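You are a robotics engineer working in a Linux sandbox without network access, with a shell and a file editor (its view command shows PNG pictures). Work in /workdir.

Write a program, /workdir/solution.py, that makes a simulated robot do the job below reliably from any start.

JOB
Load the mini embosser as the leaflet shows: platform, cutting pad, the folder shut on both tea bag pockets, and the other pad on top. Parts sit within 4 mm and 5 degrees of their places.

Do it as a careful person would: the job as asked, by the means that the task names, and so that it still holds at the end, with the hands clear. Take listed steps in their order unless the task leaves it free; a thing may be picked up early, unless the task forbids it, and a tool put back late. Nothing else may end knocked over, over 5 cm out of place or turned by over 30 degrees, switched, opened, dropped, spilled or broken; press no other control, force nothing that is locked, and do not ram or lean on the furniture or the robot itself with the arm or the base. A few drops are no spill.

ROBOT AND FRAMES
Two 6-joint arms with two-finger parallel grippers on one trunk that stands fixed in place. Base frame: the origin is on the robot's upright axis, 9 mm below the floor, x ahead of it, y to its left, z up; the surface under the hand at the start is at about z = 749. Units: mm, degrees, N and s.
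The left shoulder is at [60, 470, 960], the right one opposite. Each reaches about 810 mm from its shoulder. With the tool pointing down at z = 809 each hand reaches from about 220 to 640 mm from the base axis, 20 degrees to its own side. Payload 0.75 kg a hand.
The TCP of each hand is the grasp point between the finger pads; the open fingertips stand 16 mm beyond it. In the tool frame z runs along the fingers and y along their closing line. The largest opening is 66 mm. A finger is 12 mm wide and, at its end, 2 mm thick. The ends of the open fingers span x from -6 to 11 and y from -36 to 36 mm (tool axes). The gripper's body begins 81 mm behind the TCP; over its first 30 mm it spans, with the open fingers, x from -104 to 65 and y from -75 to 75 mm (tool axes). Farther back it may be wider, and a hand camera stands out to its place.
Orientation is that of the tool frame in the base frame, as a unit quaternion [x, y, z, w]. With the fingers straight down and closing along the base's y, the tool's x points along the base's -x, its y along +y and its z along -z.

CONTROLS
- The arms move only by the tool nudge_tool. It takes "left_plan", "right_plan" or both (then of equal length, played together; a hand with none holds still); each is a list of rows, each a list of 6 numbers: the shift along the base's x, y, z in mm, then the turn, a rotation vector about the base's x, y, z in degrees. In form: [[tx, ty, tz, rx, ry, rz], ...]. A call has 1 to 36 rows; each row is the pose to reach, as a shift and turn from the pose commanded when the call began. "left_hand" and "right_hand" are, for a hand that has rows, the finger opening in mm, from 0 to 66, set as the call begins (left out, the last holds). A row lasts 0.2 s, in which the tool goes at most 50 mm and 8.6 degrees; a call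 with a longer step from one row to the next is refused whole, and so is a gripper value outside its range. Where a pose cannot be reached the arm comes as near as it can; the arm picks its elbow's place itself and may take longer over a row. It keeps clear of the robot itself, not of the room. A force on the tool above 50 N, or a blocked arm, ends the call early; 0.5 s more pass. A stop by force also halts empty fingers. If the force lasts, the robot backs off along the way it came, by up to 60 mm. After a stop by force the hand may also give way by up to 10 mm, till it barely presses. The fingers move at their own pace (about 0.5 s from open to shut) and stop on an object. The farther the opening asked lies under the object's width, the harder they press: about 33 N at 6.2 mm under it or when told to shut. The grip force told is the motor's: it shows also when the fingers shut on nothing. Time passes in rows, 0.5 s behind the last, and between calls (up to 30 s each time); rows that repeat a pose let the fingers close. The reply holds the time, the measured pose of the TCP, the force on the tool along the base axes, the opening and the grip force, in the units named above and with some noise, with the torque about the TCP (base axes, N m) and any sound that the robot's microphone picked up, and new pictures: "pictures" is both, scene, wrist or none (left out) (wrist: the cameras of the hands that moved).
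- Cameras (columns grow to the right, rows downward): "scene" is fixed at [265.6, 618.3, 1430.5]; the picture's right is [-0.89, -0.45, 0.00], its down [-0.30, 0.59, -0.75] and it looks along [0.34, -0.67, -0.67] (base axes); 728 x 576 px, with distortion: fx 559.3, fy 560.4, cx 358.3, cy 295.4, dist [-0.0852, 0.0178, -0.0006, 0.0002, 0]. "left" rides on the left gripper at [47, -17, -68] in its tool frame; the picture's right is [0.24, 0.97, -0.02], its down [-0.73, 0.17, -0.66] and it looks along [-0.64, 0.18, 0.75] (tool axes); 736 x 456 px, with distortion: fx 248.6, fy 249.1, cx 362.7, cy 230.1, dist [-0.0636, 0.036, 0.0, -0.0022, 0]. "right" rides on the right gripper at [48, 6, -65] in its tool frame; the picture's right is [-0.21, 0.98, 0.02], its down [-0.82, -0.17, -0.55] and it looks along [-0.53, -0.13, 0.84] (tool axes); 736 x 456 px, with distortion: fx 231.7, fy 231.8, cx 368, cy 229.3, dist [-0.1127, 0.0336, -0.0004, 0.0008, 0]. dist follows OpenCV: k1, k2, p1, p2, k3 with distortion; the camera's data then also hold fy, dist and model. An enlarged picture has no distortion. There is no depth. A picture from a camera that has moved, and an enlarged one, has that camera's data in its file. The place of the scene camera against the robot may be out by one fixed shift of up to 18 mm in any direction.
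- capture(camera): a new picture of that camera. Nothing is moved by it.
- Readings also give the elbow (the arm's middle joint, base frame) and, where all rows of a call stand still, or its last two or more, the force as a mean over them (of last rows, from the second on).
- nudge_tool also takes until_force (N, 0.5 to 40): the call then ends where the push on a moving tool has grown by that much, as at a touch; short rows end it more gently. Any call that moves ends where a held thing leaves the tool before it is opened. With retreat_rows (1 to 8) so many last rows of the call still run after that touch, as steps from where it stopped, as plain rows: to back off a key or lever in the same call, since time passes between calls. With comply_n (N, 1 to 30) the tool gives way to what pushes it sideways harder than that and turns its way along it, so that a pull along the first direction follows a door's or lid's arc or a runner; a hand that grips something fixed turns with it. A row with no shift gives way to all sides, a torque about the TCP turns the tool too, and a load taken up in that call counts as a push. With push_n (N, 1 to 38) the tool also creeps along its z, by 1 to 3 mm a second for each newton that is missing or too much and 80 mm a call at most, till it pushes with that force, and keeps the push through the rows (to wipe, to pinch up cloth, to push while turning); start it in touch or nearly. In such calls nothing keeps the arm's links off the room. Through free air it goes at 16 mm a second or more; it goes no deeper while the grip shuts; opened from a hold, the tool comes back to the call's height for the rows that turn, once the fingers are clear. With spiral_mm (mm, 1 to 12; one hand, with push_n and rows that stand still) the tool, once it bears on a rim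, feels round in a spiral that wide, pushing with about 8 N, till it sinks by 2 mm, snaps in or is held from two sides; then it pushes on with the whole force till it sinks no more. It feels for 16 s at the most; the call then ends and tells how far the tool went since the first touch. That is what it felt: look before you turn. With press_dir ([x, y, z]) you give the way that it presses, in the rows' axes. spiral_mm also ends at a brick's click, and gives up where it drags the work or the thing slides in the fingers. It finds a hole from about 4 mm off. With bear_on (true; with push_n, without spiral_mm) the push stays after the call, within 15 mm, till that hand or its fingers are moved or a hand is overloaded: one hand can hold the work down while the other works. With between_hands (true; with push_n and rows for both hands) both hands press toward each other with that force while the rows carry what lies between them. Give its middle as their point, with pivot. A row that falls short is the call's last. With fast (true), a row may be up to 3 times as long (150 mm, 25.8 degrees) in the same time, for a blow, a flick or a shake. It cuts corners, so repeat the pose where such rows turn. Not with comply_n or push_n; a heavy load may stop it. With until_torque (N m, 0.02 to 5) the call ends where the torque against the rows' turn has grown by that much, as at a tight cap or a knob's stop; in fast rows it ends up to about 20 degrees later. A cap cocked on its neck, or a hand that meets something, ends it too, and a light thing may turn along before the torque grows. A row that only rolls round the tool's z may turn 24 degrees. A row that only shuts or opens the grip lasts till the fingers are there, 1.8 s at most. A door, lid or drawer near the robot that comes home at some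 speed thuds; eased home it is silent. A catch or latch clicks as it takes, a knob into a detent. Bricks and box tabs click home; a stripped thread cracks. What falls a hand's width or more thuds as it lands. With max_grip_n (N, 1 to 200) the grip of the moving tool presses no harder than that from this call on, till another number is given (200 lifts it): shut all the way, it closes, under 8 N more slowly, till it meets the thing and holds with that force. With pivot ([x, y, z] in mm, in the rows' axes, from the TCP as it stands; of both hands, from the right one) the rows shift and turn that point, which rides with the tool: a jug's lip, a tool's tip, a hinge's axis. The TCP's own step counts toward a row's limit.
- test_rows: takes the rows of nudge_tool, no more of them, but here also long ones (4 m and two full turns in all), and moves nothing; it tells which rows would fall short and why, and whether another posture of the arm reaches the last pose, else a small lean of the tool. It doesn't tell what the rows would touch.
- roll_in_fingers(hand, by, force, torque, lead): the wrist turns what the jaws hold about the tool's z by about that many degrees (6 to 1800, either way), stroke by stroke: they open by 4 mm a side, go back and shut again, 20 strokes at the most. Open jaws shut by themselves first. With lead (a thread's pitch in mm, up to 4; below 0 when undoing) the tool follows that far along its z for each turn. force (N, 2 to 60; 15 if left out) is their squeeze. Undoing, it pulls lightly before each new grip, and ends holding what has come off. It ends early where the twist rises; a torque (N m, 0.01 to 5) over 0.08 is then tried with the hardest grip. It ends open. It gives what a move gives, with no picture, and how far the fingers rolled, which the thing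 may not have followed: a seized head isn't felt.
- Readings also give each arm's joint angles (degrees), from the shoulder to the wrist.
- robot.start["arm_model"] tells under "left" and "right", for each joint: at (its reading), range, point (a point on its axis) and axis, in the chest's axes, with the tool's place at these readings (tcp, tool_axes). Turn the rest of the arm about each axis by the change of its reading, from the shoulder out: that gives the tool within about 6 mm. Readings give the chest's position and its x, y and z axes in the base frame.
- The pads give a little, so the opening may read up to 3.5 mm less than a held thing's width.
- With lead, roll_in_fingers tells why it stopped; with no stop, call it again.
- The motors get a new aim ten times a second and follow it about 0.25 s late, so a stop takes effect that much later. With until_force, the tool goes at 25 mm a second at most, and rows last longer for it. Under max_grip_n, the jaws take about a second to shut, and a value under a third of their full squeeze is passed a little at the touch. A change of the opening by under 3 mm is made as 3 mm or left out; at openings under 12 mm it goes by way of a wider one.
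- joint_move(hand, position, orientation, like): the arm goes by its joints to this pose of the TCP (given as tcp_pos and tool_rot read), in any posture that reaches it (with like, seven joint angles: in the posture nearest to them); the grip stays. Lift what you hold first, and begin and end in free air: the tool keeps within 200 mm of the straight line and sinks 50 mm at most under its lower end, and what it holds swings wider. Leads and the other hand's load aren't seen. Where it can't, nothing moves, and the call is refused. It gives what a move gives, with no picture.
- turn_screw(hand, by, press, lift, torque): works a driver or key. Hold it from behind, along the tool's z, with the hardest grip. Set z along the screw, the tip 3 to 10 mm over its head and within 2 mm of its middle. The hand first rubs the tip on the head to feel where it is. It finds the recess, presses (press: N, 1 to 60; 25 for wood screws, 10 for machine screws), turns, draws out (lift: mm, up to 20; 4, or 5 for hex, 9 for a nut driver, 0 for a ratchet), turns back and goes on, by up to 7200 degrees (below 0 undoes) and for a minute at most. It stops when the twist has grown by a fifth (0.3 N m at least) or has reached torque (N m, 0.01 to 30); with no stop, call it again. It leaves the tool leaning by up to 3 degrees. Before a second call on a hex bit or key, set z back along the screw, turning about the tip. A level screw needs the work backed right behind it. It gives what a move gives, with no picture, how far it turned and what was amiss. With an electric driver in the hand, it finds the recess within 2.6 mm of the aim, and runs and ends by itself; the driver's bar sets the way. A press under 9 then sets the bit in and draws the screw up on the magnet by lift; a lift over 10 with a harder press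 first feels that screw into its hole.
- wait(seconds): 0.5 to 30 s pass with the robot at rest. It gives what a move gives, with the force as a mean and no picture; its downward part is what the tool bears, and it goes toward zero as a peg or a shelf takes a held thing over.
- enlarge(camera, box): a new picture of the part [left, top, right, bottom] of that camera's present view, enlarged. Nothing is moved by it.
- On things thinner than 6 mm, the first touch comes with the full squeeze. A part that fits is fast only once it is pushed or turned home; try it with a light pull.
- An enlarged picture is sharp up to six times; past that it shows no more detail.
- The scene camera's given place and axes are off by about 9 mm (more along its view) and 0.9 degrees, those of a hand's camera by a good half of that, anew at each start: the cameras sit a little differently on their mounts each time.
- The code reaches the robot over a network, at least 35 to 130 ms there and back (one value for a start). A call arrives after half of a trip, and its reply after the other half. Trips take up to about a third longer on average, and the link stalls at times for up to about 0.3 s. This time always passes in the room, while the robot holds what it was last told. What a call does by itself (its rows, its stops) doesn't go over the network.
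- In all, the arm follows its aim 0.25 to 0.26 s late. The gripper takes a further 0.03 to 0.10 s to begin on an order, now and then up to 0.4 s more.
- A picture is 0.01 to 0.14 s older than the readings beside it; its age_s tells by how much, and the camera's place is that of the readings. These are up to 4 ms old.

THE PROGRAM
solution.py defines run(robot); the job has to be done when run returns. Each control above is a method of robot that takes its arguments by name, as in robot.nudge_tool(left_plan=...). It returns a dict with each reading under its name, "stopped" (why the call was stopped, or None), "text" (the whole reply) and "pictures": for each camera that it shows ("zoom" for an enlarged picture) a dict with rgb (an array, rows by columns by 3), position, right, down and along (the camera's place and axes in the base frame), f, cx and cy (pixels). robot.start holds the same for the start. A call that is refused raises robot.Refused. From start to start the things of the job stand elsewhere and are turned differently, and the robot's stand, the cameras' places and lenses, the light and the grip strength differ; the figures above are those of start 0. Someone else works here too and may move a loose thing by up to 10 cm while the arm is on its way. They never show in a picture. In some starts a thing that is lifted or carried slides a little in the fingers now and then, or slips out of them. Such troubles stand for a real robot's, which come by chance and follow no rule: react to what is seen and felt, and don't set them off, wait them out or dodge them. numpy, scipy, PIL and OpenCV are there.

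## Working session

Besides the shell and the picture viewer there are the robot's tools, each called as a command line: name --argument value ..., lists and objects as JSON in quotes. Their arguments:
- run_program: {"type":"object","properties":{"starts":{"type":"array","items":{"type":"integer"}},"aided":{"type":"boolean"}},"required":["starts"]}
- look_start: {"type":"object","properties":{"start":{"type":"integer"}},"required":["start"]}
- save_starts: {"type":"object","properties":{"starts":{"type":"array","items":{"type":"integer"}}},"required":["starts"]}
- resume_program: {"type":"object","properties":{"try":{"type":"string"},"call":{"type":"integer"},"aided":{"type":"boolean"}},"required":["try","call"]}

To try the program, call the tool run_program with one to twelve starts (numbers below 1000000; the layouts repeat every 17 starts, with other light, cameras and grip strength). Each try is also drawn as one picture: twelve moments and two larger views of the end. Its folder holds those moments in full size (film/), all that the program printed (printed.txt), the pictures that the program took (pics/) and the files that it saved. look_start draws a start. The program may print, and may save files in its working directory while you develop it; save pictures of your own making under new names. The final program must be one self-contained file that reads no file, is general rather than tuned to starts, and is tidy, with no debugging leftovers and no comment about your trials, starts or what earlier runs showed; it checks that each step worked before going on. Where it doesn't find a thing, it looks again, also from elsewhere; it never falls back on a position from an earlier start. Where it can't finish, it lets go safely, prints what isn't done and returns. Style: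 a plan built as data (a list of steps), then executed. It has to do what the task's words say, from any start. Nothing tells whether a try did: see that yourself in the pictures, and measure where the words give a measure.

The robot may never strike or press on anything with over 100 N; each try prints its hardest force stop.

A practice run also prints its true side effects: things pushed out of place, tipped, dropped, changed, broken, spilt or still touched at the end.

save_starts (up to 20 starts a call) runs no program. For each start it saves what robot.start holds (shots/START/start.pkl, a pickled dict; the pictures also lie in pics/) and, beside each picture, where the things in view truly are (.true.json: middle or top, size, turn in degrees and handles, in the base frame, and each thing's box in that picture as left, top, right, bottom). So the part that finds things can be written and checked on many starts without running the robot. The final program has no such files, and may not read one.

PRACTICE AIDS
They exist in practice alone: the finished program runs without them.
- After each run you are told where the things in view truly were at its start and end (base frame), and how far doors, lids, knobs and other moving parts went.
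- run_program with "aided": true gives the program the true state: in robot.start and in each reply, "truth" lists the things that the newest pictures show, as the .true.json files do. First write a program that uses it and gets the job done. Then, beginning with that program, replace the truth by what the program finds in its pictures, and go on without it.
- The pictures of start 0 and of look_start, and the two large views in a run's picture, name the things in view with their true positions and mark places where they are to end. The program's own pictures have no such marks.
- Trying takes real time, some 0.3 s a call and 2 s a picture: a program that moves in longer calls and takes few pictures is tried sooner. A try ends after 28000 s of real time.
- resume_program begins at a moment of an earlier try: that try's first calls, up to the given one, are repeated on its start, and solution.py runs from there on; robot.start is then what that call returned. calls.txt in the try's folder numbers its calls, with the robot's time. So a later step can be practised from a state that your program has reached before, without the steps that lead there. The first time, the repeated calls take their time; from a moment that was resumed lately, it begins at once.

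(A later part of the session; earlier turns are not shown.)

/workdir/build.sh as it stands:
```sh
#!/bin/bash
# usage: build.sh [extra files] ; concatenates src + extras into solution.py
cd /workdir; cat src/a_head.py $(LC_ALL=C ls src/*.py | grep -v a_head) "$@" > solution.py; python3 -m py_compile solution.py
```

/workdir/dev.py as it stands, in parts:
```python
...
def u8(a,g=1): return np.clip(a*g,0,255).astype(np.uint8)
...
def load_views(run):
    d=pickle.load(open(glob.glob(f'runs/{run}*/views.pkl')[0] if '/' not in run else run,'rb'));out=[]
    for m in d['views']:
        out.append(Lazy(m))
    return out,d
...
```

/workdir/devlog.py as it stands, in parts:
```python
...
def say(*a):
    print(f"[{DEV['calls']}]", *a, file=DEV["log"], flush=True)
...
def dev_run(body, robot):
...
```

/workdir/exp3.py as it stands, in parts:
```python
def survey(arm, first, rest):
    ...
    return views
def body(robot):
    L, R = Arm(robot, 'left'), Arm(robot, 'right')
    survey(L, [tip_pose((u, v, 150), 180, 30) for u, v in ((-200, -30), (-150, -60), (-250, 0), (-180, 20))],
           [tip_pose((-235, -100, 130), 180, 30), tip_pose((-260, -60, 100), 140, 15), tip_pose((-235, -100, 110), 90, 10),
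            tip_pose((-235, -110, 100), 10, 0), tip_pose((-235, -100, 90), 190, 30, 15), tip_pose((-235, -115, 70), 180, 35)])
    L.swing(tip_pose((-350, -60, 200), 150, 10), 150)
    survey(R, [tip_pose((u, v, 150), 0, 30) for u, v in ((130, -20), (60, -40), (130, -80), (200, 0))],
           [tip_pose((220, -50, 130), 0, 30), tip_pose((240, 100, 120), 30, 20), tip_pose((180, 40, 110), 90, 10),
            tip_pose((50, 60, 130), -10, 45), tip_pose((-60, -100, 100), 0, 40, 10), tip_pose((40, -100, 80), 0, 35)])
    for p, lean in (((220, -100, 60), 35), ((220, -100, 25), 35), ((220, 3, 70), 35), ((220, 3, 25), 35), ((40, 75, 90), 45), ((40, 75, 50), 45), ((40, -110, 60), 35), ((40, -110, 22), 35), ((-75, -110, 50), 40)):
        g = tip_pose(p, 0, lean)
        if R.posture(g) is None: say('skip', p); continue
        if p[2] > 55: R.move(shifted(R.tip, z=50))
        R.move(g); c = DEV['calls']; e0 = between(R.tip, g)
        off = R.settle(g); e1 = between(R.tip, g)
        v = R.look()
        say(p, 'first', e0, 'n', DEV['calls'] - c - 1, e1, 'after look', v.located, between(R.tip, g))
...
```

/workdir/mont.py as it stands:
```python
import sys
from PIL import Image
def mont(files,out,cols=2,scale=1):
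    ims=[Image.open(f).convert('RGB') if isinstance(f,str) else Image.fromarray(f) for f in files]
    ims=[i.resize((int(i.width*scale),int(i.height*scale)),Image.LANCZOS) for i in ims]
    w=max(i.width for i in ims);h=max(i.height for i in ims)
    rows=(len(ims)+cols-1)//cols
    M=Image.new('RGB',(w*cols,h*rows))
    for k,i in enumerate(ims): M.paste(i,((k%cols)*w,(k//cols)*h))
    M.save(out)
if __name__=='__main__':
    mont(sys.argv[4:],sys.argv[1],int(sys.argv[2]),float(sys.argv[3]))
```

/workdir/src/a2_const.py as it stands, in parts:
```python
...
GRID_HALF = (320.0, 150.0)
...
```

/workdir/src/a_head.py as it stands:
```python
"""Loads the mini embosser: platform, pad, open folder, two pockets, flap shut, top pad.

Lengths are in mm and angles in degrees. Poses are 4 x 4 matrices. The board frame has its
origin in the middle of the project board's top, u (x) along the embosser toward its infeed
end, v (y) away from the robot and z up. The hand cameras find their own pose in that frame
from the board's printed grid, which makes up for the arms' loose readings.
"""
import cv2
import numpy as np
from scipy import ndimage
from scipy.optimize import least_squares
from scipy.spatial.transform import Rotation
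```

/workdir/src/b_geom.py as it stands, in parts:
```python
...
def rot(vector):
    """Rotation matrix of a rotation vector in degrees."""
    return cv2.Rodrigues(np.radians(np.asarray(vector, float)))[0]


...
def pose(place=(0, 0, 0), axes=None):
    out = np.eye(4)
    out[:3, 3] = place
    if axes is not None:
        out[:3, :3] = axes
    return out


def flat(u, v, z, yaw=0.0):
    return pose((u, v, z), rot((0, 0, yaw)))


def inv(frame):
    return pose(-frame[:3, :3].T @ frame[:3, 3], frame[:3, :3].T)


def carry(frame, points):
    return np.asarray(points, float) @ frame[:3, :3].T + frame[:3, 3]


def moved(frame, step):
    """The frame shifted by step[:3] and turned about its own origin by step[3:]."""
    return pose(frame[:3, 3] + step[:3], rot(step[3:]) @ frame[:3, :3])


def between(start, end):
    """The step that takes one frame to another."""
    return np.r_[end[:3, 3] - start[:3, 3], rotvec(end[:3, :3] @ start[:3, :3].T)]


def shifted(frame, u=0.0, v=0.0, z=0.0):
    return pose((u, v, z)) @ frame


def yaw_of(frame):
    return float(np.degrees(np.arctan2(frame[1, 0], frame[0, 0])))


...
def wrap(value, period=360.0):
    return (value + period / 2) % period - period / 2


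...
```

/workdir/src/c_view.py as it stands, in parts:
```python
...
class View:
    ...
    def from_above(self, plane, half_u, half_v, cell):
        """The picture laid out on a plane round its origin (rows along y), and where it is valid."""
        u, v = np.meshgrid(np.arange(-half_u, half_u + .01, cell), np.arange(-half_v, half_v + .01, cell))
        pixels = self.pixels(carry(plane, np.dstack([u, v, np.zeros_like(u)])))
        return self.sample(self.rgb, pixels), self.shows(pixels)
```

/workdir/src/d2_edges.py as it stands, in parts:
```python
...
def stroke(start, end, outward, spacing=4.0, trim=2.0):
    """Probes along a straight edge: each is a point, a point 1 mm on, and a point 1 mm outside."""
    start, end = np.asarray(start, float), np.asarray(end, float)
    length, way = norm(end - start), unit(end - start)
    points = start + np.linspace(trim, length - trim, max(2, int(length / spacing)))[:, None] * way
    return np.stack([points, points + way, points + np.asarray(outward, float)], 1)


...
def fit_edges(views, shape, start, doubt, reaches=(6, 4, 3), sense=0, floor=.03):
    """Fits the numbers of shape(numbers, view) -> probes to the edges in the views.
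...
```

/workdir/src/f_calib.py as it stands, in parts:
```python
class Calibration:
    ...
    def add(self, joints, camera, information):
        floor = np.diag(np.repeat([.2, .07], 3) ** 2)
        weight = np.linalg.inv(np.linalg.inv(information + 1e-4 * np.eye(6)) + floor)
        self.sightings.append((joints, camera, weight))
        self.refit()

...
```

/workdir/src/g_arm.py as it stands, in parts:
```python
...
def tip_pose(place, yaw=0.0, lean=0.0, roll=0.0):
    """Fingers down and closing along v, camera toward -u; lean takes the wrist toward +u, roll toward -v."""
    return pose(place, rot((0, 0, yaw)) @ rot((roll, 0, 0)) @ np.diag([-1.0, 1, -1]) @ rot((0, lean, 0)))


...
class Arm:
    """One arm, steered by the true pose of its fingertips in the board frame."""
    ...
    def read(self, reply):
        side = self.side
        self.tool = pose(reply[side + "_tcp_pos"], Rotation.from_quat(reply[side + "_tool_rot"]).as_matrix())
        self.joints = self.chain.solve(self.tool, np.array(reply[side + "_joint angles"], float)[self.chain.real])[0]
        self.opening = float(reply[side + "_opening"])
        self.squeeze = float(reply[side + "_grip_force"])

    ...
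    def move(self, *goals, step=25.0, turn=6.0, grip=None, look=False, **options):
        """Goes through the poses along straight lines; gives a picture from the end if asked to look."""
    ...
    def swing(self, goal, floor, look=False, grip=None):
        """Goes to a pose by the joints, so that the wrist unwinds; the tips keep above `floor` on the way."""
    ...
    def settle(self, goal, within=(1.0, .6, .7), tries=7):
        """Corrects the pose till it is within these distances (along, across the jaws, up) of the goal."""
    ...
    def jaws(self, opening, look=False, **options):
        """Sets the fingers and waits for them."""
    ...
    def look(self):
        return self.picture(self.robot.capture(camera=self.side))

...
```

View /workdir/my/a.png

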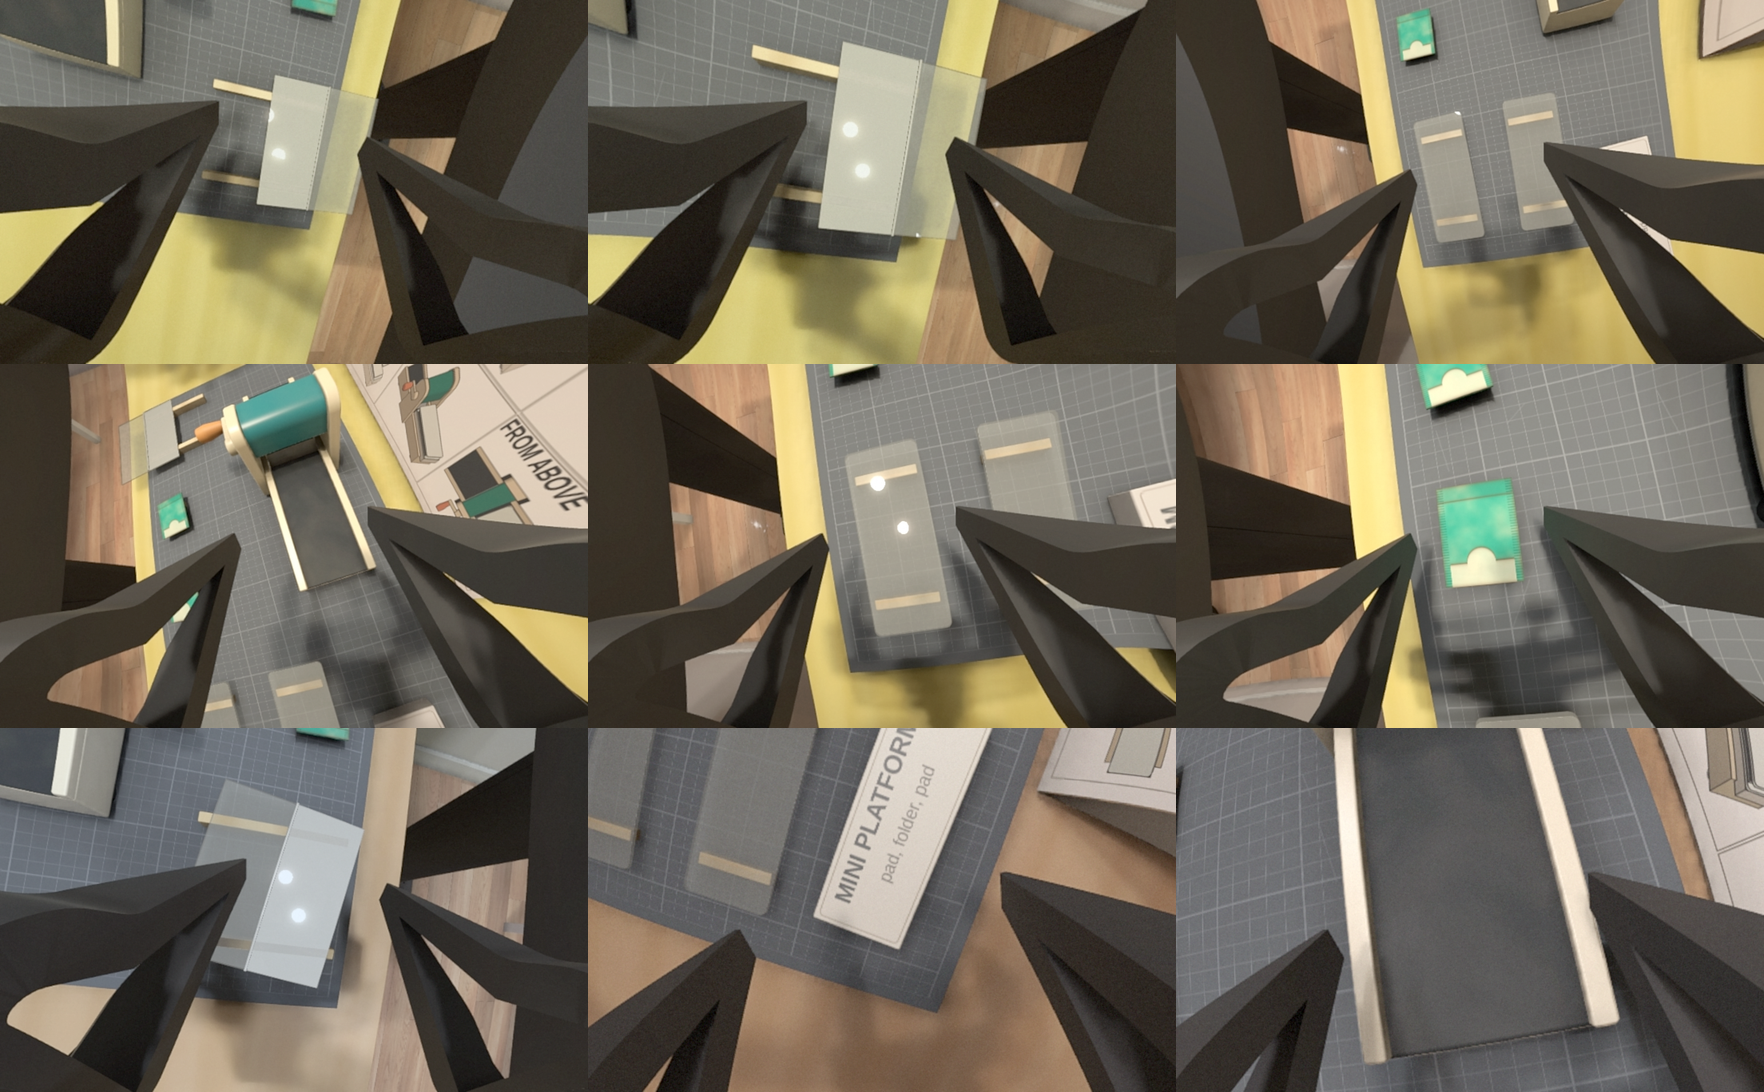

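```bash
cd /workdir && cat > src/h_parts.py <<'EOF'


# ---------------------------------------------------------------- finding the parts

class Kind(NamedTuple):
    """A flat part. Its pose is that of the middle of its top, with x along its length."""
    name: str
    length: float
    width: float
    thickness: float
    corner: float       # how much of each edge is lost to its corners
    shade: tuple        # the range of its brightness, as the log of a multiple of the board's
    green: bool = False


PLATFORM = Kind("platform", 146, 58, 13.5, 3, (.62, 3))
PAD = Kind("cutting pad", 146, 58, 3, 7, (.02, .62))
FOLDER = Kind("folder", 132, 56, 2, 2, (.4, 3))
POCKET = Kind("pocket", 58, 44, 1, 2, (0, 3), True)


def outline(kind, frame, eye, spacing=4.0):
    """Probes round a part as seen from the eye: its far, near, right and left edge."""
    eye, probes = carry(inv(frame), eye), []
    half = np.array([kind.length, kind.width, 0]) / 2
    for out in np.array([(0, 1, 0), (0, -1, 0), (1, 0, 0), (-1, 0, 0)]):
        along = np.abs(out[[1, 0, 2]]) * half
        edge = stroke(out * half - along, out * half + along, out, spacing, kind.corner)
        if (eye - out * half) @ out > 0:
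            edge[::1 if kind.thickness < 5 else 2, :, 2] -= kind.thickness
        probes.append(edge)
    return [carry(frame, edge) for edge in probes]


def fit_part(views, kind, frame, doubt, reaches=(7, 4, 3), floor=.03):
    """The part's pose fitted to its edges, its standard errors and the share of each edge that is borne out."""
    step, errors, met, seen = fit_edges(
        views, lambda step, view: np.vstack(outline(kind, moved(frame, step), view.frame[:3, 3])),
        np.zeros(6), doubt, reaches, floor=floor)
    ends = np.cumsum([len(edge) for edge in outline(kind, frame, frame[:3, 3])])[:-1]
    shares = [hits.sum() / tries.sum() if tries.sum() > 3 else np.nan
              for hits, tries in zip(np.split(met, ends), np.split(seen, ends))]
    return moved(frame, step), errors, np.array(shares)


class Chart:
    """Several views laid together on a level plane: edge directions, and colours against the board's."""

    CELL = 2.0

    def __init__(self, views, middle, half):
        self.corner = np.array([middle[0] - half[0], middle[1] - half[1], middle[2]])
        total = count = 0
        for view in views:
            fine, valid = view.from_above(pose(middle), *half, self.CELL / 2)
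            plain = cv2.morphologyEx(np.log(fine + 12), cv2.MORPH_OPEN, np.ones((4, 4), np.uint8), anchor=(1, 1))
            plain = cv2.GaussianBlur(np.roll(plain, (1, 1), (0, 1)), (0, 0), 1.3)[::2, ::2]
            valid = cv2.erode(valid.astype(np.uint8), np.ones((9, 9), np.uint8))[::2, ::2, None]
            down, right = np.gradient(plain, axis=(0, 1))
            twice = ((right + 1j * down) ** 2).mean(2)
            twice /= np.abs(twice) + .022 ** 2
            total = total + np.dstack([twice.real, twice.imag, plain - view.ground()]) * valid
            count = count + valid.astype(np.float32)
        mean = (total / np.maximum(count, 1)).astype(np.float32)
        self.edges, self.colour, self.valid = mean[..., :2], mean[..., 2:], count[..., 0] > 0

    def matches(self, kind):
        """Where the colour is the part's."""
        shade = self.colour.mean(2)
        green = self.colour[..., 1] - self.colour[..., 0] > .25
        return (shade > kind.shade[0]) & (shade < kind.shade[1]) & (green == kind.green)

    def candidates(self, kind, yaws, count):
        """The likeliest poses of a part, each with a score up to 1."""
        size = int(np.hypot(kind.length, kind.width) / 2 / self.CELL) + 2
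        grid = np.dstack(np.meshgrid(*[np.arange(-size, size + 1) * self.CELL] * 2))
        colour = np.where(self.valid, self.matches(kind), .5).astype(np.float32)
        scores = []
        for yaw in yaws:
            x, y = np.moveaxis(np.abs(grid @ rot((0, 0, yaw))[:2, :2]) - (kind.length / 2, kind.width / 2), 2, 0)
            facing = self.edges @ rot((0, 0, 2 * yaw))[:2, 0].astype(np.float32)
            terms = [(np.where(self.valid, np.maximum(sign * facing, 0) ** 2, .35).astype(np.float32),
                      np.exp(-.5 * (across / 1.3) ** 2) * (along < -kind.corner))
                     for sign, across, along in ((1, x, y), (-1, y, x))] + [(colour, (x < -2) & (y < -2))]
            scores.append(np.prod([cv2.filter2D(image, -1, (mask / mask.sum()).astype(np.float32))
                                   for image, mask in terms], 0))
        best, turn = np.max(scores, 0), np.argmax(scores, 0)
        found = []
        for _ in range(count):
            row, col = np.unravel_index(best.argmax(), best.shape)
            found.append((float(best[row, col]), flat(*(self.corner + np.array([col, row, 0]) * self.CELL), yaws[turn[row, col]])))
            cv2.circle(best, (int(col), int(row)), int(.7 * kind.width / self.CELL), 0, -1)
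        return found
EOF
python3 - <<'EOF'
import re
p='/workdir/src/a_head.py';s=open(p).read()
s=s.replace("import cv2\n","from typing import NamedTuple\n\nimport cv2\n").replace("from scipy import ndimage\nfrom scipy.optimize import least_squares\n","")
open(p,'w').write(s)
p='/workdir/src/c_view.py';s=open(p).read()
s+='''
    def ground(self):
        """The log colour of the bare board."""
        colours, valid = self.from_above(np.eye(4), *GRID_HALF, 3.7)
        colours = np.log(colours[valid] + 12) if valid.any() else self.log[self.clear]
        order = np.argsort(colours.mean(1))
        return np.median(colours[order[len(order) // 4:len(order) // 2 + 1]], 0)
'''
open(p,'w').write(s)
EOF
python3 - <<'EOF'
exec(open('/workdir/dev.py').read())
ims=[]
for r in('009_start0','009_start13'):
    a,d=load_views(r);vs=[x() for x in a if x.call<=17][1:]
    t=time.time();c=Chart(vs,(0,0,13),(420,250));print(time.time()-t)
    im=u8(np.exp(c.colour)*70*c.valid[...,None]);ims+=[im[::-1],u8(np.dstack([np.maximum(c.edges[...,0],0),np.maximum(-c.edges[...,0],0),abs(c.edges[...,1])])*255)[::-1]]
    for k in(PLATFORM,PAD,FOLDER,POCKET):
        t=time.time();f=c.candidates(k,np.arange(0,180,4),4)
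        for s,p in f:
            q,e,sh=fit_part(vs,k,p,(3,3,2,.3,.3,3))
            print(k.name,round(s,2),p[:3,3],round(yaw_of(p)),q[:3,3],round(yaw_of(q),1),sh)
        print(time.time()-t)
mont(ims,'my/a.png',2,2)
EOF
```

```text
0.6814448833465576
platform 0.23 [288. 100.  13.] 4 [287.23  99.68  13.46] 4.9 [1.   0.98 1.   0.94]
platform 0.23 [-254.  248.   13.] 92 [-256.29  248.23   13.62] 97.0 [0.82 0.36 0.   0.44]
platform 0.22 [-242. -116.   13.] 0 [-241.8  -116.93   13.99] 1.8 [0.97 0.87 1.   0.5 ]
platform 0.08 [ 294. -228.   13.] 0 [ 293.76 -229.57   13.51] -2.4 [0.41  nan 0.    nan]
1.1088228225708008
cutting pad 0.67 [ 220. -100.   13.] 0 [220.19 -99.87  13.55] 0.9 [0.99 1.   1.   1.  ]
cutting pad 0.57 [220.   2.  13.] 0 [220.51   3.31  12.98] -1.0 [0.99 1.   1.   1.  ]
cutting pad 0.34 [288. 100.  13.] 4 [287.46  99.4   14.93] 5.4 [1. 1. 1. 1.]
cutting pad 0.22 [-348. -222.   13.] 0 [-346.52 -229.29    5.2 ] -0.1 [0.48 0.6  0.25 0.05]
1.0926916599273682
folder 0.67 [-236. -116.   13.] 0 [-235.21 -115.96   14.61] 1.8 [1.   0.66 1.   1.  ]
folder 0.31 [280.  98.  13.] 4 [280.2   98.11  15.22] 4.7 [0.94 1.   0.67 0.96]
folder 0.2 [-254.  244.   13.] 92 [-257.1   245.66   13.1 ] 95.2 [0.68 0.29 0.29 0.83]
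folder 0.18 [-234. -172.   13.] 0 [-233.86 -173.65   12.72] 1.5 [0.91 0.89 0.87 0.94]
1.0457894802093506
pocket 0.47 [ -76. -110.   13.] 4 [ -74.76 -109.86   10.92] 4.9 [1.   0.97 0.95 1.  ]
pocket 0.3 [  40. -110.   13.] 176 [  40.24 -109.75   10.74] 177.0 [0.94 0.96 1.   0.98]
pocket 0.11 [ 244. -228.   13.] 88 [ 243.88 -228.55   12.94] 89.0 [nan nan  1. nan]
pocket 0.09 [ 274. -230.   13.] 88 [ 274.34 -228.65   13.22] 89.1 [nan nan  1. nan]
0.8873283863067627
0.5840003490447998
platform 0.71 [214.  94.  13.] 176 [213.03  94.33  13.33] 176.0 [0.97 1.   0.96 1.  ]
platform 0.34 [-246. -118.   13.] 172 [-244.13 -116.81   13.51] 170.9 [0.96 0.76 0.35 0.94]
platform 0.15 [-180.  182.   13.] 176 [-181.16  182.91   12.87] 176.0 [0.49 0.25 0.8   nan]
platform 0.14 [-224.  228.   13.] 92 [-225.54  228.54   12.03] 93.4 [0.8  0.37 0.   0.62]
1.2156765460968018
cutting pad 0.51 [ 220. -100.   13.] 0 [220.25 -99.83  12.35] 0.9 [0.98 0.98 1.   1.  ]
cutting pad 0.5 [220.   2.  13.] 0 [220.26   3.18  13.04] -0.9 [0.97 0.92 0.7  1.  ]
cutting pad 0.3 [-222.  -64.   13.] 172 [-222.46  -62.74   11.16] 170.8 [0.9  0.53 0.96 0.4 ]
cutting pad 0.19 [-282.  212.   13.] 92 [-282.74  214.57   14.39] 93.6 [0.   0.76 0.   1.  ]
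1.2074451446533203
folder 0.72 [-238. -118.   13.] 172 [-237.41 -117.75   15.19] 170.8 [0.86 0.95 1.   0.98]
folder 0.45 [206.  94.  13.] 176 [206.2   93.99  14.93] 176.0 [1.   0.74 0.98 0.11]
folder 0.2 [-226.  222.   13.] 92 [-226.18  223.11   12.69] 93.5 [0.79 0.32 0.14 0.79]
folder 0.18 [-186.  182.   13.] 0 [-187.91  188.85   10.25] -2.2 [0.3  0.91 0.21 0.78]
1.1057064533233643
pocket 0.53 [ -76. -110.   13.] 4 [ -75.   -109.92   11.11] 4.9 [0.94 0.97 0.93 0.97]
pocket 0.5 [  38. -110.   13.] 176 [  40.01 -109.81   10.7 ] 177.1 [0.97 0.89 0.95 0.94]
pocket 0.09 [ 266. -228.   13.] 88 [ 265.96 -228.45   13.03] 88.4 [nan nan  1. nan]
pocket 0.08 [ 296. -222.   13.] 0 [ 296.31 -221.59   13.41] 0.0 [ 1. nan nan nan]
0.9443216323852539
```

View /workdir/my/a.png

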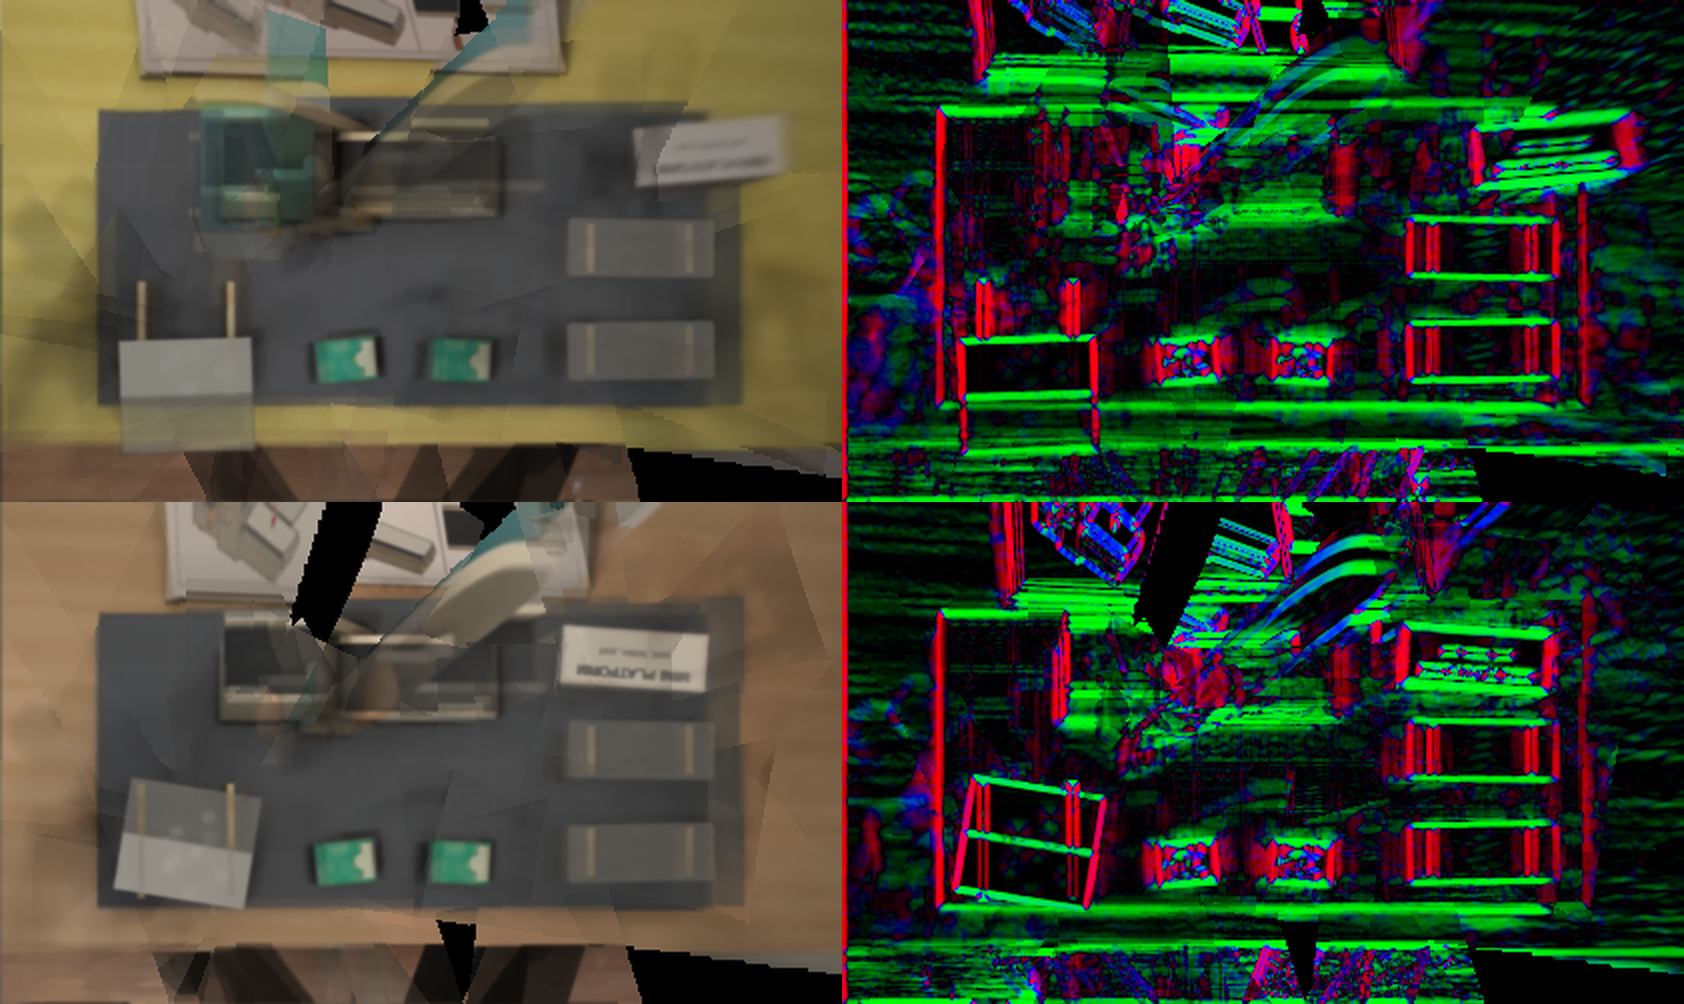

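```bash
cd /workdir && python3 - <<'EOF'
s=open('exp3.py').read()
head=s[:s.index('def body')]
open('expcommon.py','w').write(head+'''
def truth_say(robot, *names):
    r = robot.capture(camera='scene'); T = r['truth']
    for side in ('left', 'right'):
        if not all(any(n in t['name'] for t in T) for n in names): T = T + robot.capture(camera=side)['truth']
    b = [t for t in robot.start['truth'] if 'board' in t['name']][0]; B = inv(flat(*b['centre'], b['yaw']))
    done = set()
    for t in T:
        key = (t['name'], tuple(t['centre']))
        if any(n in t['name'] for n in names) and key not in done:
            done.add(key)
            say('   T', t['name'], carry(B, t['centre']).round(), wrap(t['yaw'] - b['yaw']) if 'yaw' in t else '', t.get('tilt', ''), t.get('now', ''))
def left_survey(L):
    return survey(L, [tip_pose((u, v, 150), 180, 30) for u, v in ((-200, -30), (-150, -60), (-250, 0), (-180, 20))],
           [tip_pose((-235, -100, 130), 180, 30), tip_pose((-260, -60, 100), 140, 15), tip_pose((-235, -100, 110), 90, 10),
            tip_pose((-235, -110, 100), 10, 0), tip_pose((-235, -100, 90), 190, 30, 15), tip_pose((-235, -115, 70), 180, 35)])
def right_survey(R):
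    return survey(R, [tip_pose((u, v, 150), 0, 30) for u, v in ((130, -20), (60, -40), (130, -80), (200, 0))],
           [tip_pose((220, -50, 130), 0, 30), tip_pose((240, 100, 120), 0, 30), tip_pose((180, 40, 110), 90, 10),
            tip_pose((50, 60, 130), -10, 45), tip_pose((-60, -100, 100), 0, 40, 10), tip_pose((40, -100, 80), 0, 35)])
def find(views, kind, mid, half=(100, 100)):
    s, p = Chart(views, mid, half).candidates(kind, np.arange(-90, 90, 4), 1)[0]
    return fit_part(views, kind, p, (3, 3, 2, .1, .1, 3))[0]
def run(robot): dev_run(body, robot)
''')
EOF
cat > exp4.py <<'EOF'
def body(robot):
    L, R = Arm(robot, 'left'), Arm(robot, 'right')
    vs = left_survey(L)
    F = find(vs, FOLDER, (-235, -115, 14))
    T = {t['name']: t for t in robot.start['truth']}
    flipped = abs(wrap(T['mini embossing folder']['yaw'] - T['grey project board']['yaw'])) > 90
    if flipped: F = F @ flat(0, 0, 0, 180)
    F[2, 3] = 14
    say('F', F[:3, 3], yaw_of(F))
    yaw = 0 if flipped else 180
    def finger(y, z, roll, lean=30):
        Rr = rot((-roll, 0, 0))
        return F @ pose(np.array([0, y, z]) - Rr @ (0, 33, 0), Rr @ tip_pose((0, 0, 0), yaw, lean)[:3, :3])
    def arc(phi, r=50, roll=20):
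        p = np.array([0, 28.5, 1]) + rot((phi, 0, 0)) @ (0, r, -3)
        return finger(p[1], p[2], roll)
    L.move(finger(92, 15, 20)); L.settle(finger(92, 15, 20)); L.look()
    L.move(finger(92, -8, 20), step=8); L.settle(finger(92, -8, 20)); L.look()
    L.move(finger(82, -8, 20), step=4); L.settle(finger(82, -8, 20)); L.look()
    truth_say(robot, 'folder')
    L.move(arc(0, 52), arc(10, 51), arc(20), arc(30), arc(45), step=5, look=True)
    truth_say(robot, 'folder')
    L.move(arc(35), step=5, look=True)
    truth_say(robot, 'folder')
    L.move(arc(45), arc(60, roll=20), arc(70, 40, 12), step=5, look=True)
    truth_say(robot, 'folder')
    L.move(arc(70, 20, 12), finger(34, 2, 12), finger(34, -8, 12), step=5, look=True)
    truth_say(robot, 'folder')
    L.move(finger(35, -2, 0), step=5, look=True);L.settle(finger(35, -2, 0))
    truth_say(robot, 'folder')
    L.jaws(0, True, max_grip_n=6); say(L.opening, L.squeeze)
    L.jaws(0, True); say(L.opening, L.squeeze)
    truth_say(robot, 'folder')
    L.move(shifted(L.tip, z=25), step=5, look=True); say(L.opening, L.squeeze)
    truth_say(robot, 'folder')
    L.move(finger(35, -1, 0), step=5, look=True);L.jaws(66, True)
    truth_say(robot, 'folder')
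    L.move(shifted(L.tip, z=80), step=10, look=True)
    truth_say(robot, 'folder')
EOF
./build.sh devlog.py expcommon.py exp4.py
```

```text
(no output)
```

run_program --starts '[0]' --aided true

```text
start 0: the program ran to its end; ended at 81 s after 44 calls; force stops 0; side effects: the hand isn't clear of mini folder; picture: runs/010_start0/film.png
truly, at the start (base frame, mm): mini platform middle [603.0, -328.0, 768.0], turned 96.0 degrees; mini cutting pad middle [505.0, -263.0, 772.0], turned -89.0 degrees; mini embossing folder middle [374.0, 188.0, 774.0], turned 93.0 degrees; small tea bag pocket middle [384.0, 29.0, 771.0], turned -83.0 degrees; small tea bag pocket middle [387.0, -86.0, 771.0], turned -91.0 degrees; mini cutting pad middle [402.0, -266.0, 772.0], turned -88.0 degrees; mini folder flap middle [317.0, 185.0, 774.0], turned to 180.0 degrees (shut 0.0, open 180.0); mini crank middle [548.0, 50.0, 827.0], turned to -0.0 degrees (shut 0.0, open 360.0); grey project board middle [496.0, -43.0, 761.0], turned -88.0 degrees; mini embosser middle [570.0, 21.0, 810.0], turned -88.0 degrees; mini roller middle [569.0, 44.0, 780.0], turned to -0.0 degrees (shut 0.0, open 360.0)
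truly, at the end (base frame, mm): mini platform middle [603.0, -328.0, 768.0], turned 96.0 degrees; mini cutting pad middle [505.0, -263.0, 772.0], turned -89.0 degrees; mini embossing folder middle [369.0, 187.0, 774.0], turned 94.0 degrees; small tea bag pocket middle [384.0, 29.0, 771.0], turned -83.0 degrees; small tea bag pocket middle [391.0, -67.0, 771.0], turned -105.0 degrees; mini cutting pad middle [402.0, -266.0, 772.0], turned -88.0 degrees; mini folder flap middle [365.0, 187.0, 790.0], turned to 25.7 degrees (shut 0.0, open 180.0); mini crank middle [548.0, 50.0, 827.0], turned to -0.1 degrees (shut 0.0, open 360.0); mini roller middle [569.0, 43.0, 780.0], turned to -0.1 degrees (shut 0.0, open 360.0); mini embosser middle [570.0, 21.0, 810.0], turned -88.0 degrees; grey project board middle [496.0, -43.0, 761.0], turned -88.0 degrees
truly, parts that move: mini folder flap turns from 0 (shut) to 180 (open) degrees: 180 at the start, 16.5 to 180 on the way, 25.7 at the end; mini crank turns from 0 (shut) to 360 (open) degrees: -0 at the start, -0.1 to -0 on the way, -0.1 at the end; mini roller turns from 0 (shut) to 360 (open) degrees: -0 at the start, -0.1 to -0 on the way, -0.1 at the end
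    ~~~~~~~~~~~^^^^^^^^^^^^^^^^^^^^^^^^^^^^^
  File "solution.py", line 704, in follow
    reply = self.send(commands, grip, look, **options)
  File "solution.py", line 732, in send
    raise Trouble(f"the {side} arm was stopped: {reply['stopped']}")
<run_path>.Trouble: the left arm was stopped: stopped in row 7 (left hand): the held thing left the tool; the commanded pose is now the measured one
```

```bash
cd /workdir && tail -n +9 runs/010_start0/dev.txt; ls runs/010_start0/pics/*.png | xargs -n1 basename | tr '\n' ' '
```

```text
[8] F [-236.11 -116.62   14.  ] -178.2701590992646
[23]    T mini embossing folder [-235. -114.   13.] -179.0 0 
[23]    T mini folder flap [-234. -171.   13.]   180.0
[25]    T mini embossing folder [-235. -109.   13.] -179.0 0 
[25]    T mini folder flap [-235. -159.   33.]   135.4
[27]    T mini embossing folder [-235. -109.   13.] -179.0 0 
[27]    T mini folder flap [-234. -162.   29.]   146.9
[29]    T mini embossing folder [-235. -108.   13.] -179.0 0 
[29]    T mini folder flap [-234. -149.   40.]   112.3
[31]    T mini embossing folder [-235. -108.   13.] -179.0 0 
[31]    T mini folder flap [-234. -152.   38.]   119.7
[40]    T mini embossing folder [-234. -107.   13.] -180.0 0 
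[40]    T mini folder flap [-234. -145.   41.]   106.1
[41] 52.2 6.5
[42] 52.2 6.3
[43]    T mini embossing folder [-234. -113.   13.] -180.0 0 
[43]    T mini folder flap [-234. -115.   24.]   16.5
[44] !! stopped in row 7 (left hand): the held thing left the tool; the commanded pose is now the measured one []
[44] Traceback (most recent call last):
  File "solution.py", line 934, in dev_run
    try: body(Logged(robot))
         ~~~~^^^^^^^^^^^^^^^
  File "solution.py", line 1011, in body
    L.move(shifted(L.tip, z=25), step=5, look=True); say(L.opening, L.squeeze)
    ~~~~~~^^^^^^^^^^^^^^^^^^^^^^^^^^^^^^^^^^^^^^^^^
  File "solution.py", line 671, in move
    return self.follow(path, grip, look, **options)
           ~~~~~~~~~~~^^^^^^^^^^^^^^^^^^^^^^^^^^^^^
  File "solution.py", line 704, in follow
    reply = self.send(commands, grip, look, **options)
  File "solution.py", line 732, in send
    raise Trouble(f"the {side} arm was stopped: {reply['stopped']}")
<run_path>.Trouble: the left arm was stopped: stopped in row 7 (left hand): the held thing left the tool; the commanded pose is now the measured one

[44] cpu 2.798161581
000_left.png 000_right.png 000_scene.png 001_left.png 003_left.png 004_left.png 006_left.png 007_left.png 011_left.png 013_left.png 021_left.png 027_left.png 030_left.png 031_scene.png 032_left.png 033_scene.png 034_left.png 035_scene.png 036_left.png 037_scene.png 038_left.png 039_scene.png 040_left.png 049_scene.png 050_left.png 051_left.png 052_scene.png 053_left.png 
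```

```bash
cd /workdir && python3 - <<'EOF'
exec(open('dev.py').read())
from PIL import Image
P='runs/010_start0/pics/'
g=lambda f:u8(255*(np.array(Image.open(P+f).convert('RGB'))/255)**.65)
mont([g(f) for f in('030_left.png','032_left.png','038_left.png','040_left.png','050_left.png','053_left.png')]+[cv2.resize(g(f)[310:538,270:638],None,fx=2,fy=2) for f in('031_scene.png','049_scene.png','052_scene.png')],'my/a.png',3,.8)
EOF
```

```text
(no output)
```

View /workdir/my/a.png

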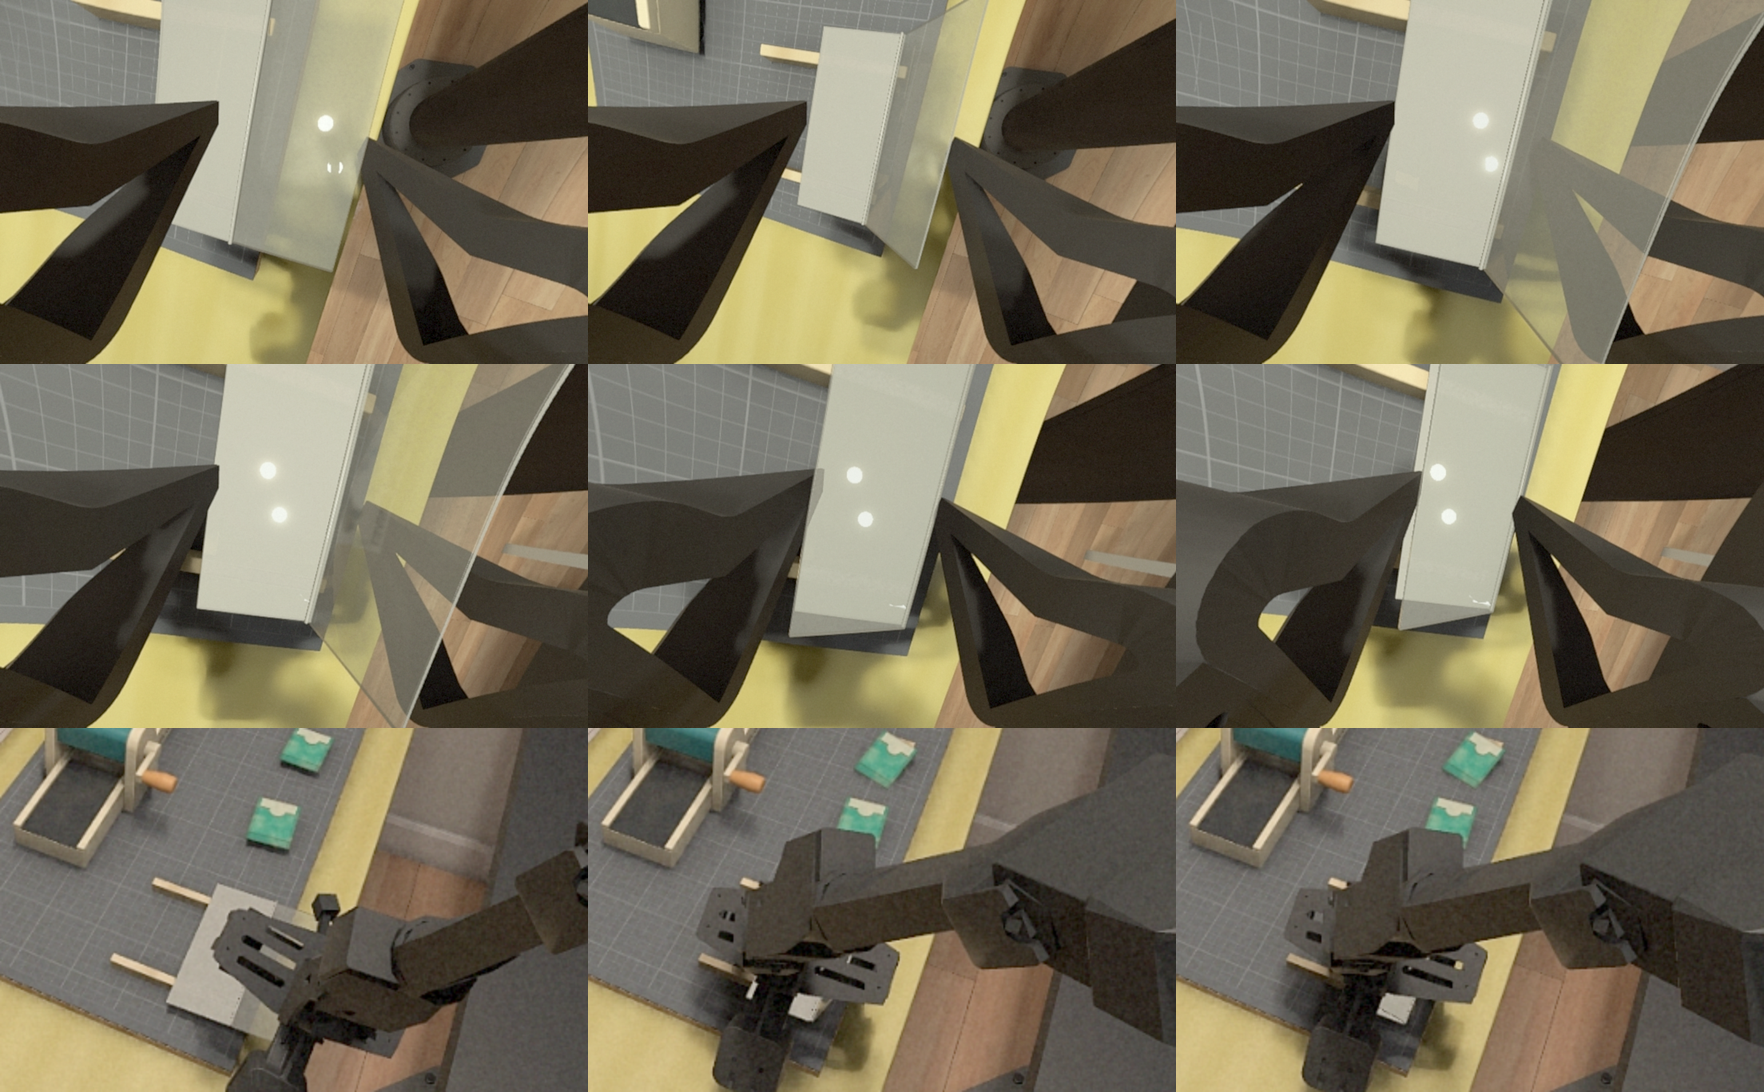

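```bash
cd /workdir
cat > exp5.py <<'EOF'
def body(robot):
    L, R = Arm(robot, 'left'), Arm(robot, 'right')
    L.swing(tip_pose((-350, -60, 220), 150, 10), 150)
    vs = right_survey(R)
    def grip(P, du, depth, lean):
        return P @ tip_pose((du, 0, -depth), 0, lean)
    def level(P, z): return flat(P[0, 3], P[1, 3], z, wrap(yaw_of(P), 180))
    def take(kind, P, du, depth, lean, force, op=66):
        g = grip(P, du, depth, lean)
        v = R.move(shifted(g, z=depth + 25), grip=op, look=True)
        P = level(find([v], kind, P[:3, 3]), P[2, 3]); g = grip(P, du, depth, lean)
        R.move(shifted(g, z=depth + 8), step=8); R.settle(shifted(g, z=depth + 8), (2, 1, 2))
        R.move(g, step=5); R.settle(g)
        R.jaws(0, max_grip_n=force); o = R.opening; R.jaws(0, True)
        say(kind.name, P[:3, 3], 'depth', depth, 'force', force, 'open', o, R.opening, R.squeeze, 'tip', between(g, R.tip))
        return g, inv(R.tip) @ P
    for kind, mid, tests in ((PAD, (220, -100, 13), ((3, 6), (5, 6), (7, 6), (5, 15), (3, 15), (1, 15))), (POCKET, (40, -110, 11), ((5, 3), (3, 3), (1, 3), (3, 8), (1, 8)))):
        P = level(find(vs, kind, mid), mid[2])
        R.move(shifted(R.tip, z=40))
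        for depth, force in tests:
            g, _ = take(kind, P, 20 if kind is PAD else 0, depth, 35, force)
            try:
                R.move(shifted(g, z=12), step=4, look=True); say('  lifted', R.opening)
                robot.wait(seconds=3); truth_say(robot, kind.name)
                R.move(shifted(g, z=1), step=4); say('  back', R.opening)
            except Trouble as e: say('  ', e)
            R.jaws(66)
            R.move(shifted(g, z=30))
EOF
./build.sh devlog.py expcommon.py exp5.py
```

```text
(no output)
```

run_program --starts '[3]' --aided true

```text
start 3: the program ran to its end; ended at 276 s after 147 calls; force stops 0; side effects: none; picture: runs/011_start3/film.png
truly, at the start (base frame, mm): mini platform middle [568.0, -313.0, 755.0], turned 99.0 degrees; mini cutting pad middle [479.0, -321.0, 760.0], turned -88.0 degrees; mini embossing folder middle [339.0, 125.0, 761.0], turned 92.0 degrees; small tea bag pocket middle [349.0, -33.0, 759.0], turned -82.0 degrees; small tea bag pocket middle [356.0, -147.0, 759.0], turned -90.0 degrees; mini cutting pad middle [376.0, -327.0, 760.0], turned -86.0 degrees; mini folder flap middle [282.0, 123.0, 761.0], turned to 180.0 degrees (shut 0.0, open 180.0); mini crank middle [512.0, -6.0, 814.0], turned to -0.0 degrees (shut 0.0, open 360.0); grey project board middle [463.0, -101.0, 748.0], turned -87.0 degrees; mini embosser middle [535.0, -34.0, 797.0], turned -87.0 degrees; mini roller middle [533.0, -12.0, 767.0], turned to -0.0 degrees (shut 0.0, open 360.0)
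truly, at the end (base frame, mm): mini cutting pad middle [472.0, -322.0, 760.0], turned -88.0 degrees; mini embossing folder middle [334.0, 125.0, 761.0], turned 92.0 degrees; small tea bag pocket middle [344.0, -33.0, 759.0], turned -82.0 degrees; small tea bag pocket middle [424.0, -165.0, 749.0], turned -90.0 degrees; mini cutting pad middle [369.0, -327.0, 760.0], turned -87.0 degrees; grey project board middle [457.0, -102.0, 748.0], turned -87.0 degrees; mini embosser middle [529.0, -36.0, 797.0], turned -87.0 degrees; mini crank middle [507.0, -8.0, 814.0], turned to -0.2 degrees (shut 0.0, open 360.0); mini roller middle [528.0, -13.0, 767.0], turned to -0.2 degrees (shut 0.0, open 360.0); mini folder flap middle [278.0, 123.0, 761.0], turned to 180.0 degrees (shut 0.0, open 180.0); leaflet middle [771.0, 13.0, 869.0], turned -101.0 degrees
truly, parts that move: mini folder flap turns from 0 (shut) to 180 (open) degrees: 180 at the start, 180 to 180 on the way, 180 at the end; mini crank turns from 0 (shut) to 360 (open) degrees: -0 at the start, -0.2 to -0 on the way, -0.2 at the end; mini roller turns from 0 (shut) to 360 (open) degrees: -0 at the start, -0.2 to -0 on the way, -0.2 at the end
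```

```bash
cd /workdir && tail -n +9 runs/011_start3/dev.txt | grep -v "  3. \|\[ -7"
```

```text
[15] cutting pad [220.45 -99.78  13.  ] depth 3 force 6 open 58.0 58.0 6.6 tip [ 0.08 -0.12 -0.72  0.17 -0.12  0.17]
[16]   lifted 58.0
[18]    T mini cutting pad [221.   4.  12.] -1.0 0 
[18]    T mini cutting pad [220. -99.  21.] 2.0 0 
[19]   back 58.0
[27] cutting pad [ 221.01 -100.25   13.  ] depth 5 force 6 open 58.0 58.0 6.3 tip [-0.85  0.59 -0.22  0.17  0.13  0.35]
[28]   lifted 58.0
[30]    T mini cutting pad [221.   4.  12.] -1.0 0 
[30]    T mini cutting pad [ 222. -100.   22.] 1.0 0 
[31]   back 58.0
[39] cutting pad [ 220.8  -100.62   13.  ] depth 7 force 6 open 53.5 53.5 4.5 tip [ 0.58 -1.45 -0.44 -0.46 -0.22 -0.01]
[40]   lifted 53.5
[42]    T mini cutting pad [221.   4.  12.] -1.0 0 
[42]    T mini cutting pad [ 221. -102.   27.] 1.0 2 
[43]   back 53.5
[51] cutting pad [ 219.07 -101.38   13.  ] depth 5 force 15 open 37.0 16.2 15.1 tip [-1.41 -0.38 -0.63  0.    0.05  0.07]
[52]   lifted 16.2
[54]    T mini cutting pad [221.   4.  12.] -1.0 0 
[54]    T mini cutting pad [ 219. -101.   34.] 1.0 2 
[55]   back 16.2
[65] cutting pad [ 221.38 -100.41   13.  ] depth 3 force 15 open 31.5 17.6 13.2 tip [ 0.65  1.04 -1.21 -0.14 -0.12 -0.11]
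[66]   lifted 17.6
[68]    T mini cutting pad [221.   4.  12.] -1.0 0 
[68]    T mini cutting pad [ 222. -102.   34.] 2.0 3 
[69]   back 17.6
[76] cutting pad [ 220.73 -100.39   13.  ] depth 1 force 15 open 41.8 24.6 5.3 tip [ 0.63  0.88 -0.65 -0.25  0.01  0.  ]
[77]   lifted 18.9
[79]    T mini cutting pad [221.   4.  12.] -1.0 0 
[79]    T mini cutting pad [220. -98.  34.] 0.0 5 
[80]   back 18.9
[90] pocket [  40.09 -109.76   11.  ] depth 5 force 3 open 12.0 12.0 2.4 tip [-0.03  3.05  2.12  0.45  0.38 -0.13]
[91]   lifted 12.0
[93]    T small tea bag pocket [  40. -108.   32.] -3.0 1 
[94]   back 12.0
[102] pocket [  42.55 -110.34   11.  ] depth 3 force 3 open 12.6 12.6 1.5 tip [-1.05 -1.67  1.75 -0.21  0.02 -0.12]
[103]   lifted 12.6
[105]    T small tea bag pocket [  43. -110.   34.] 0.0 8 
[106]   back 12.6
[114] pocket [  45.19 -110.9    11.  ] depth 1 force 3 open 30.4 30.4 2.0 tip [-1.02  4.89  1.7   0.51  0.31 -0.36]
[115] !! stopped in row 4 (right hand): the held thing left the tool; the commanded pose is now the measured one []
[115]    the right arm was stopped: stopped in row 4 (right hand): the held thing left the tool; the commanded pose is now the measured one
[123] pocket [ 47.11 -96.54  11.  ] depth 3 force 8 open 42.8 41.6 5.4 tip [ -3.25 -10.03  -0.98  -0.86  -0.1    1.11]
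[124]   lifted 10.5
[126]    T small tea bag pocket [ 48. -95.  40.] -2.0 19 
[127]   back 10.5
[141] pocket [ 50.31 -88.12  11.  ] depth 1 force 8 open 0.8 0.6 33.0 tip [-3.29 -2.82  1.34  1.19  0.07  2.16]
[142]   lifted 0.6
[144]    T small tea bag pocket [ 54. -85.  16.] 3.0 38 
[145]   back 0.6
[147] cpu 8.029629492
```

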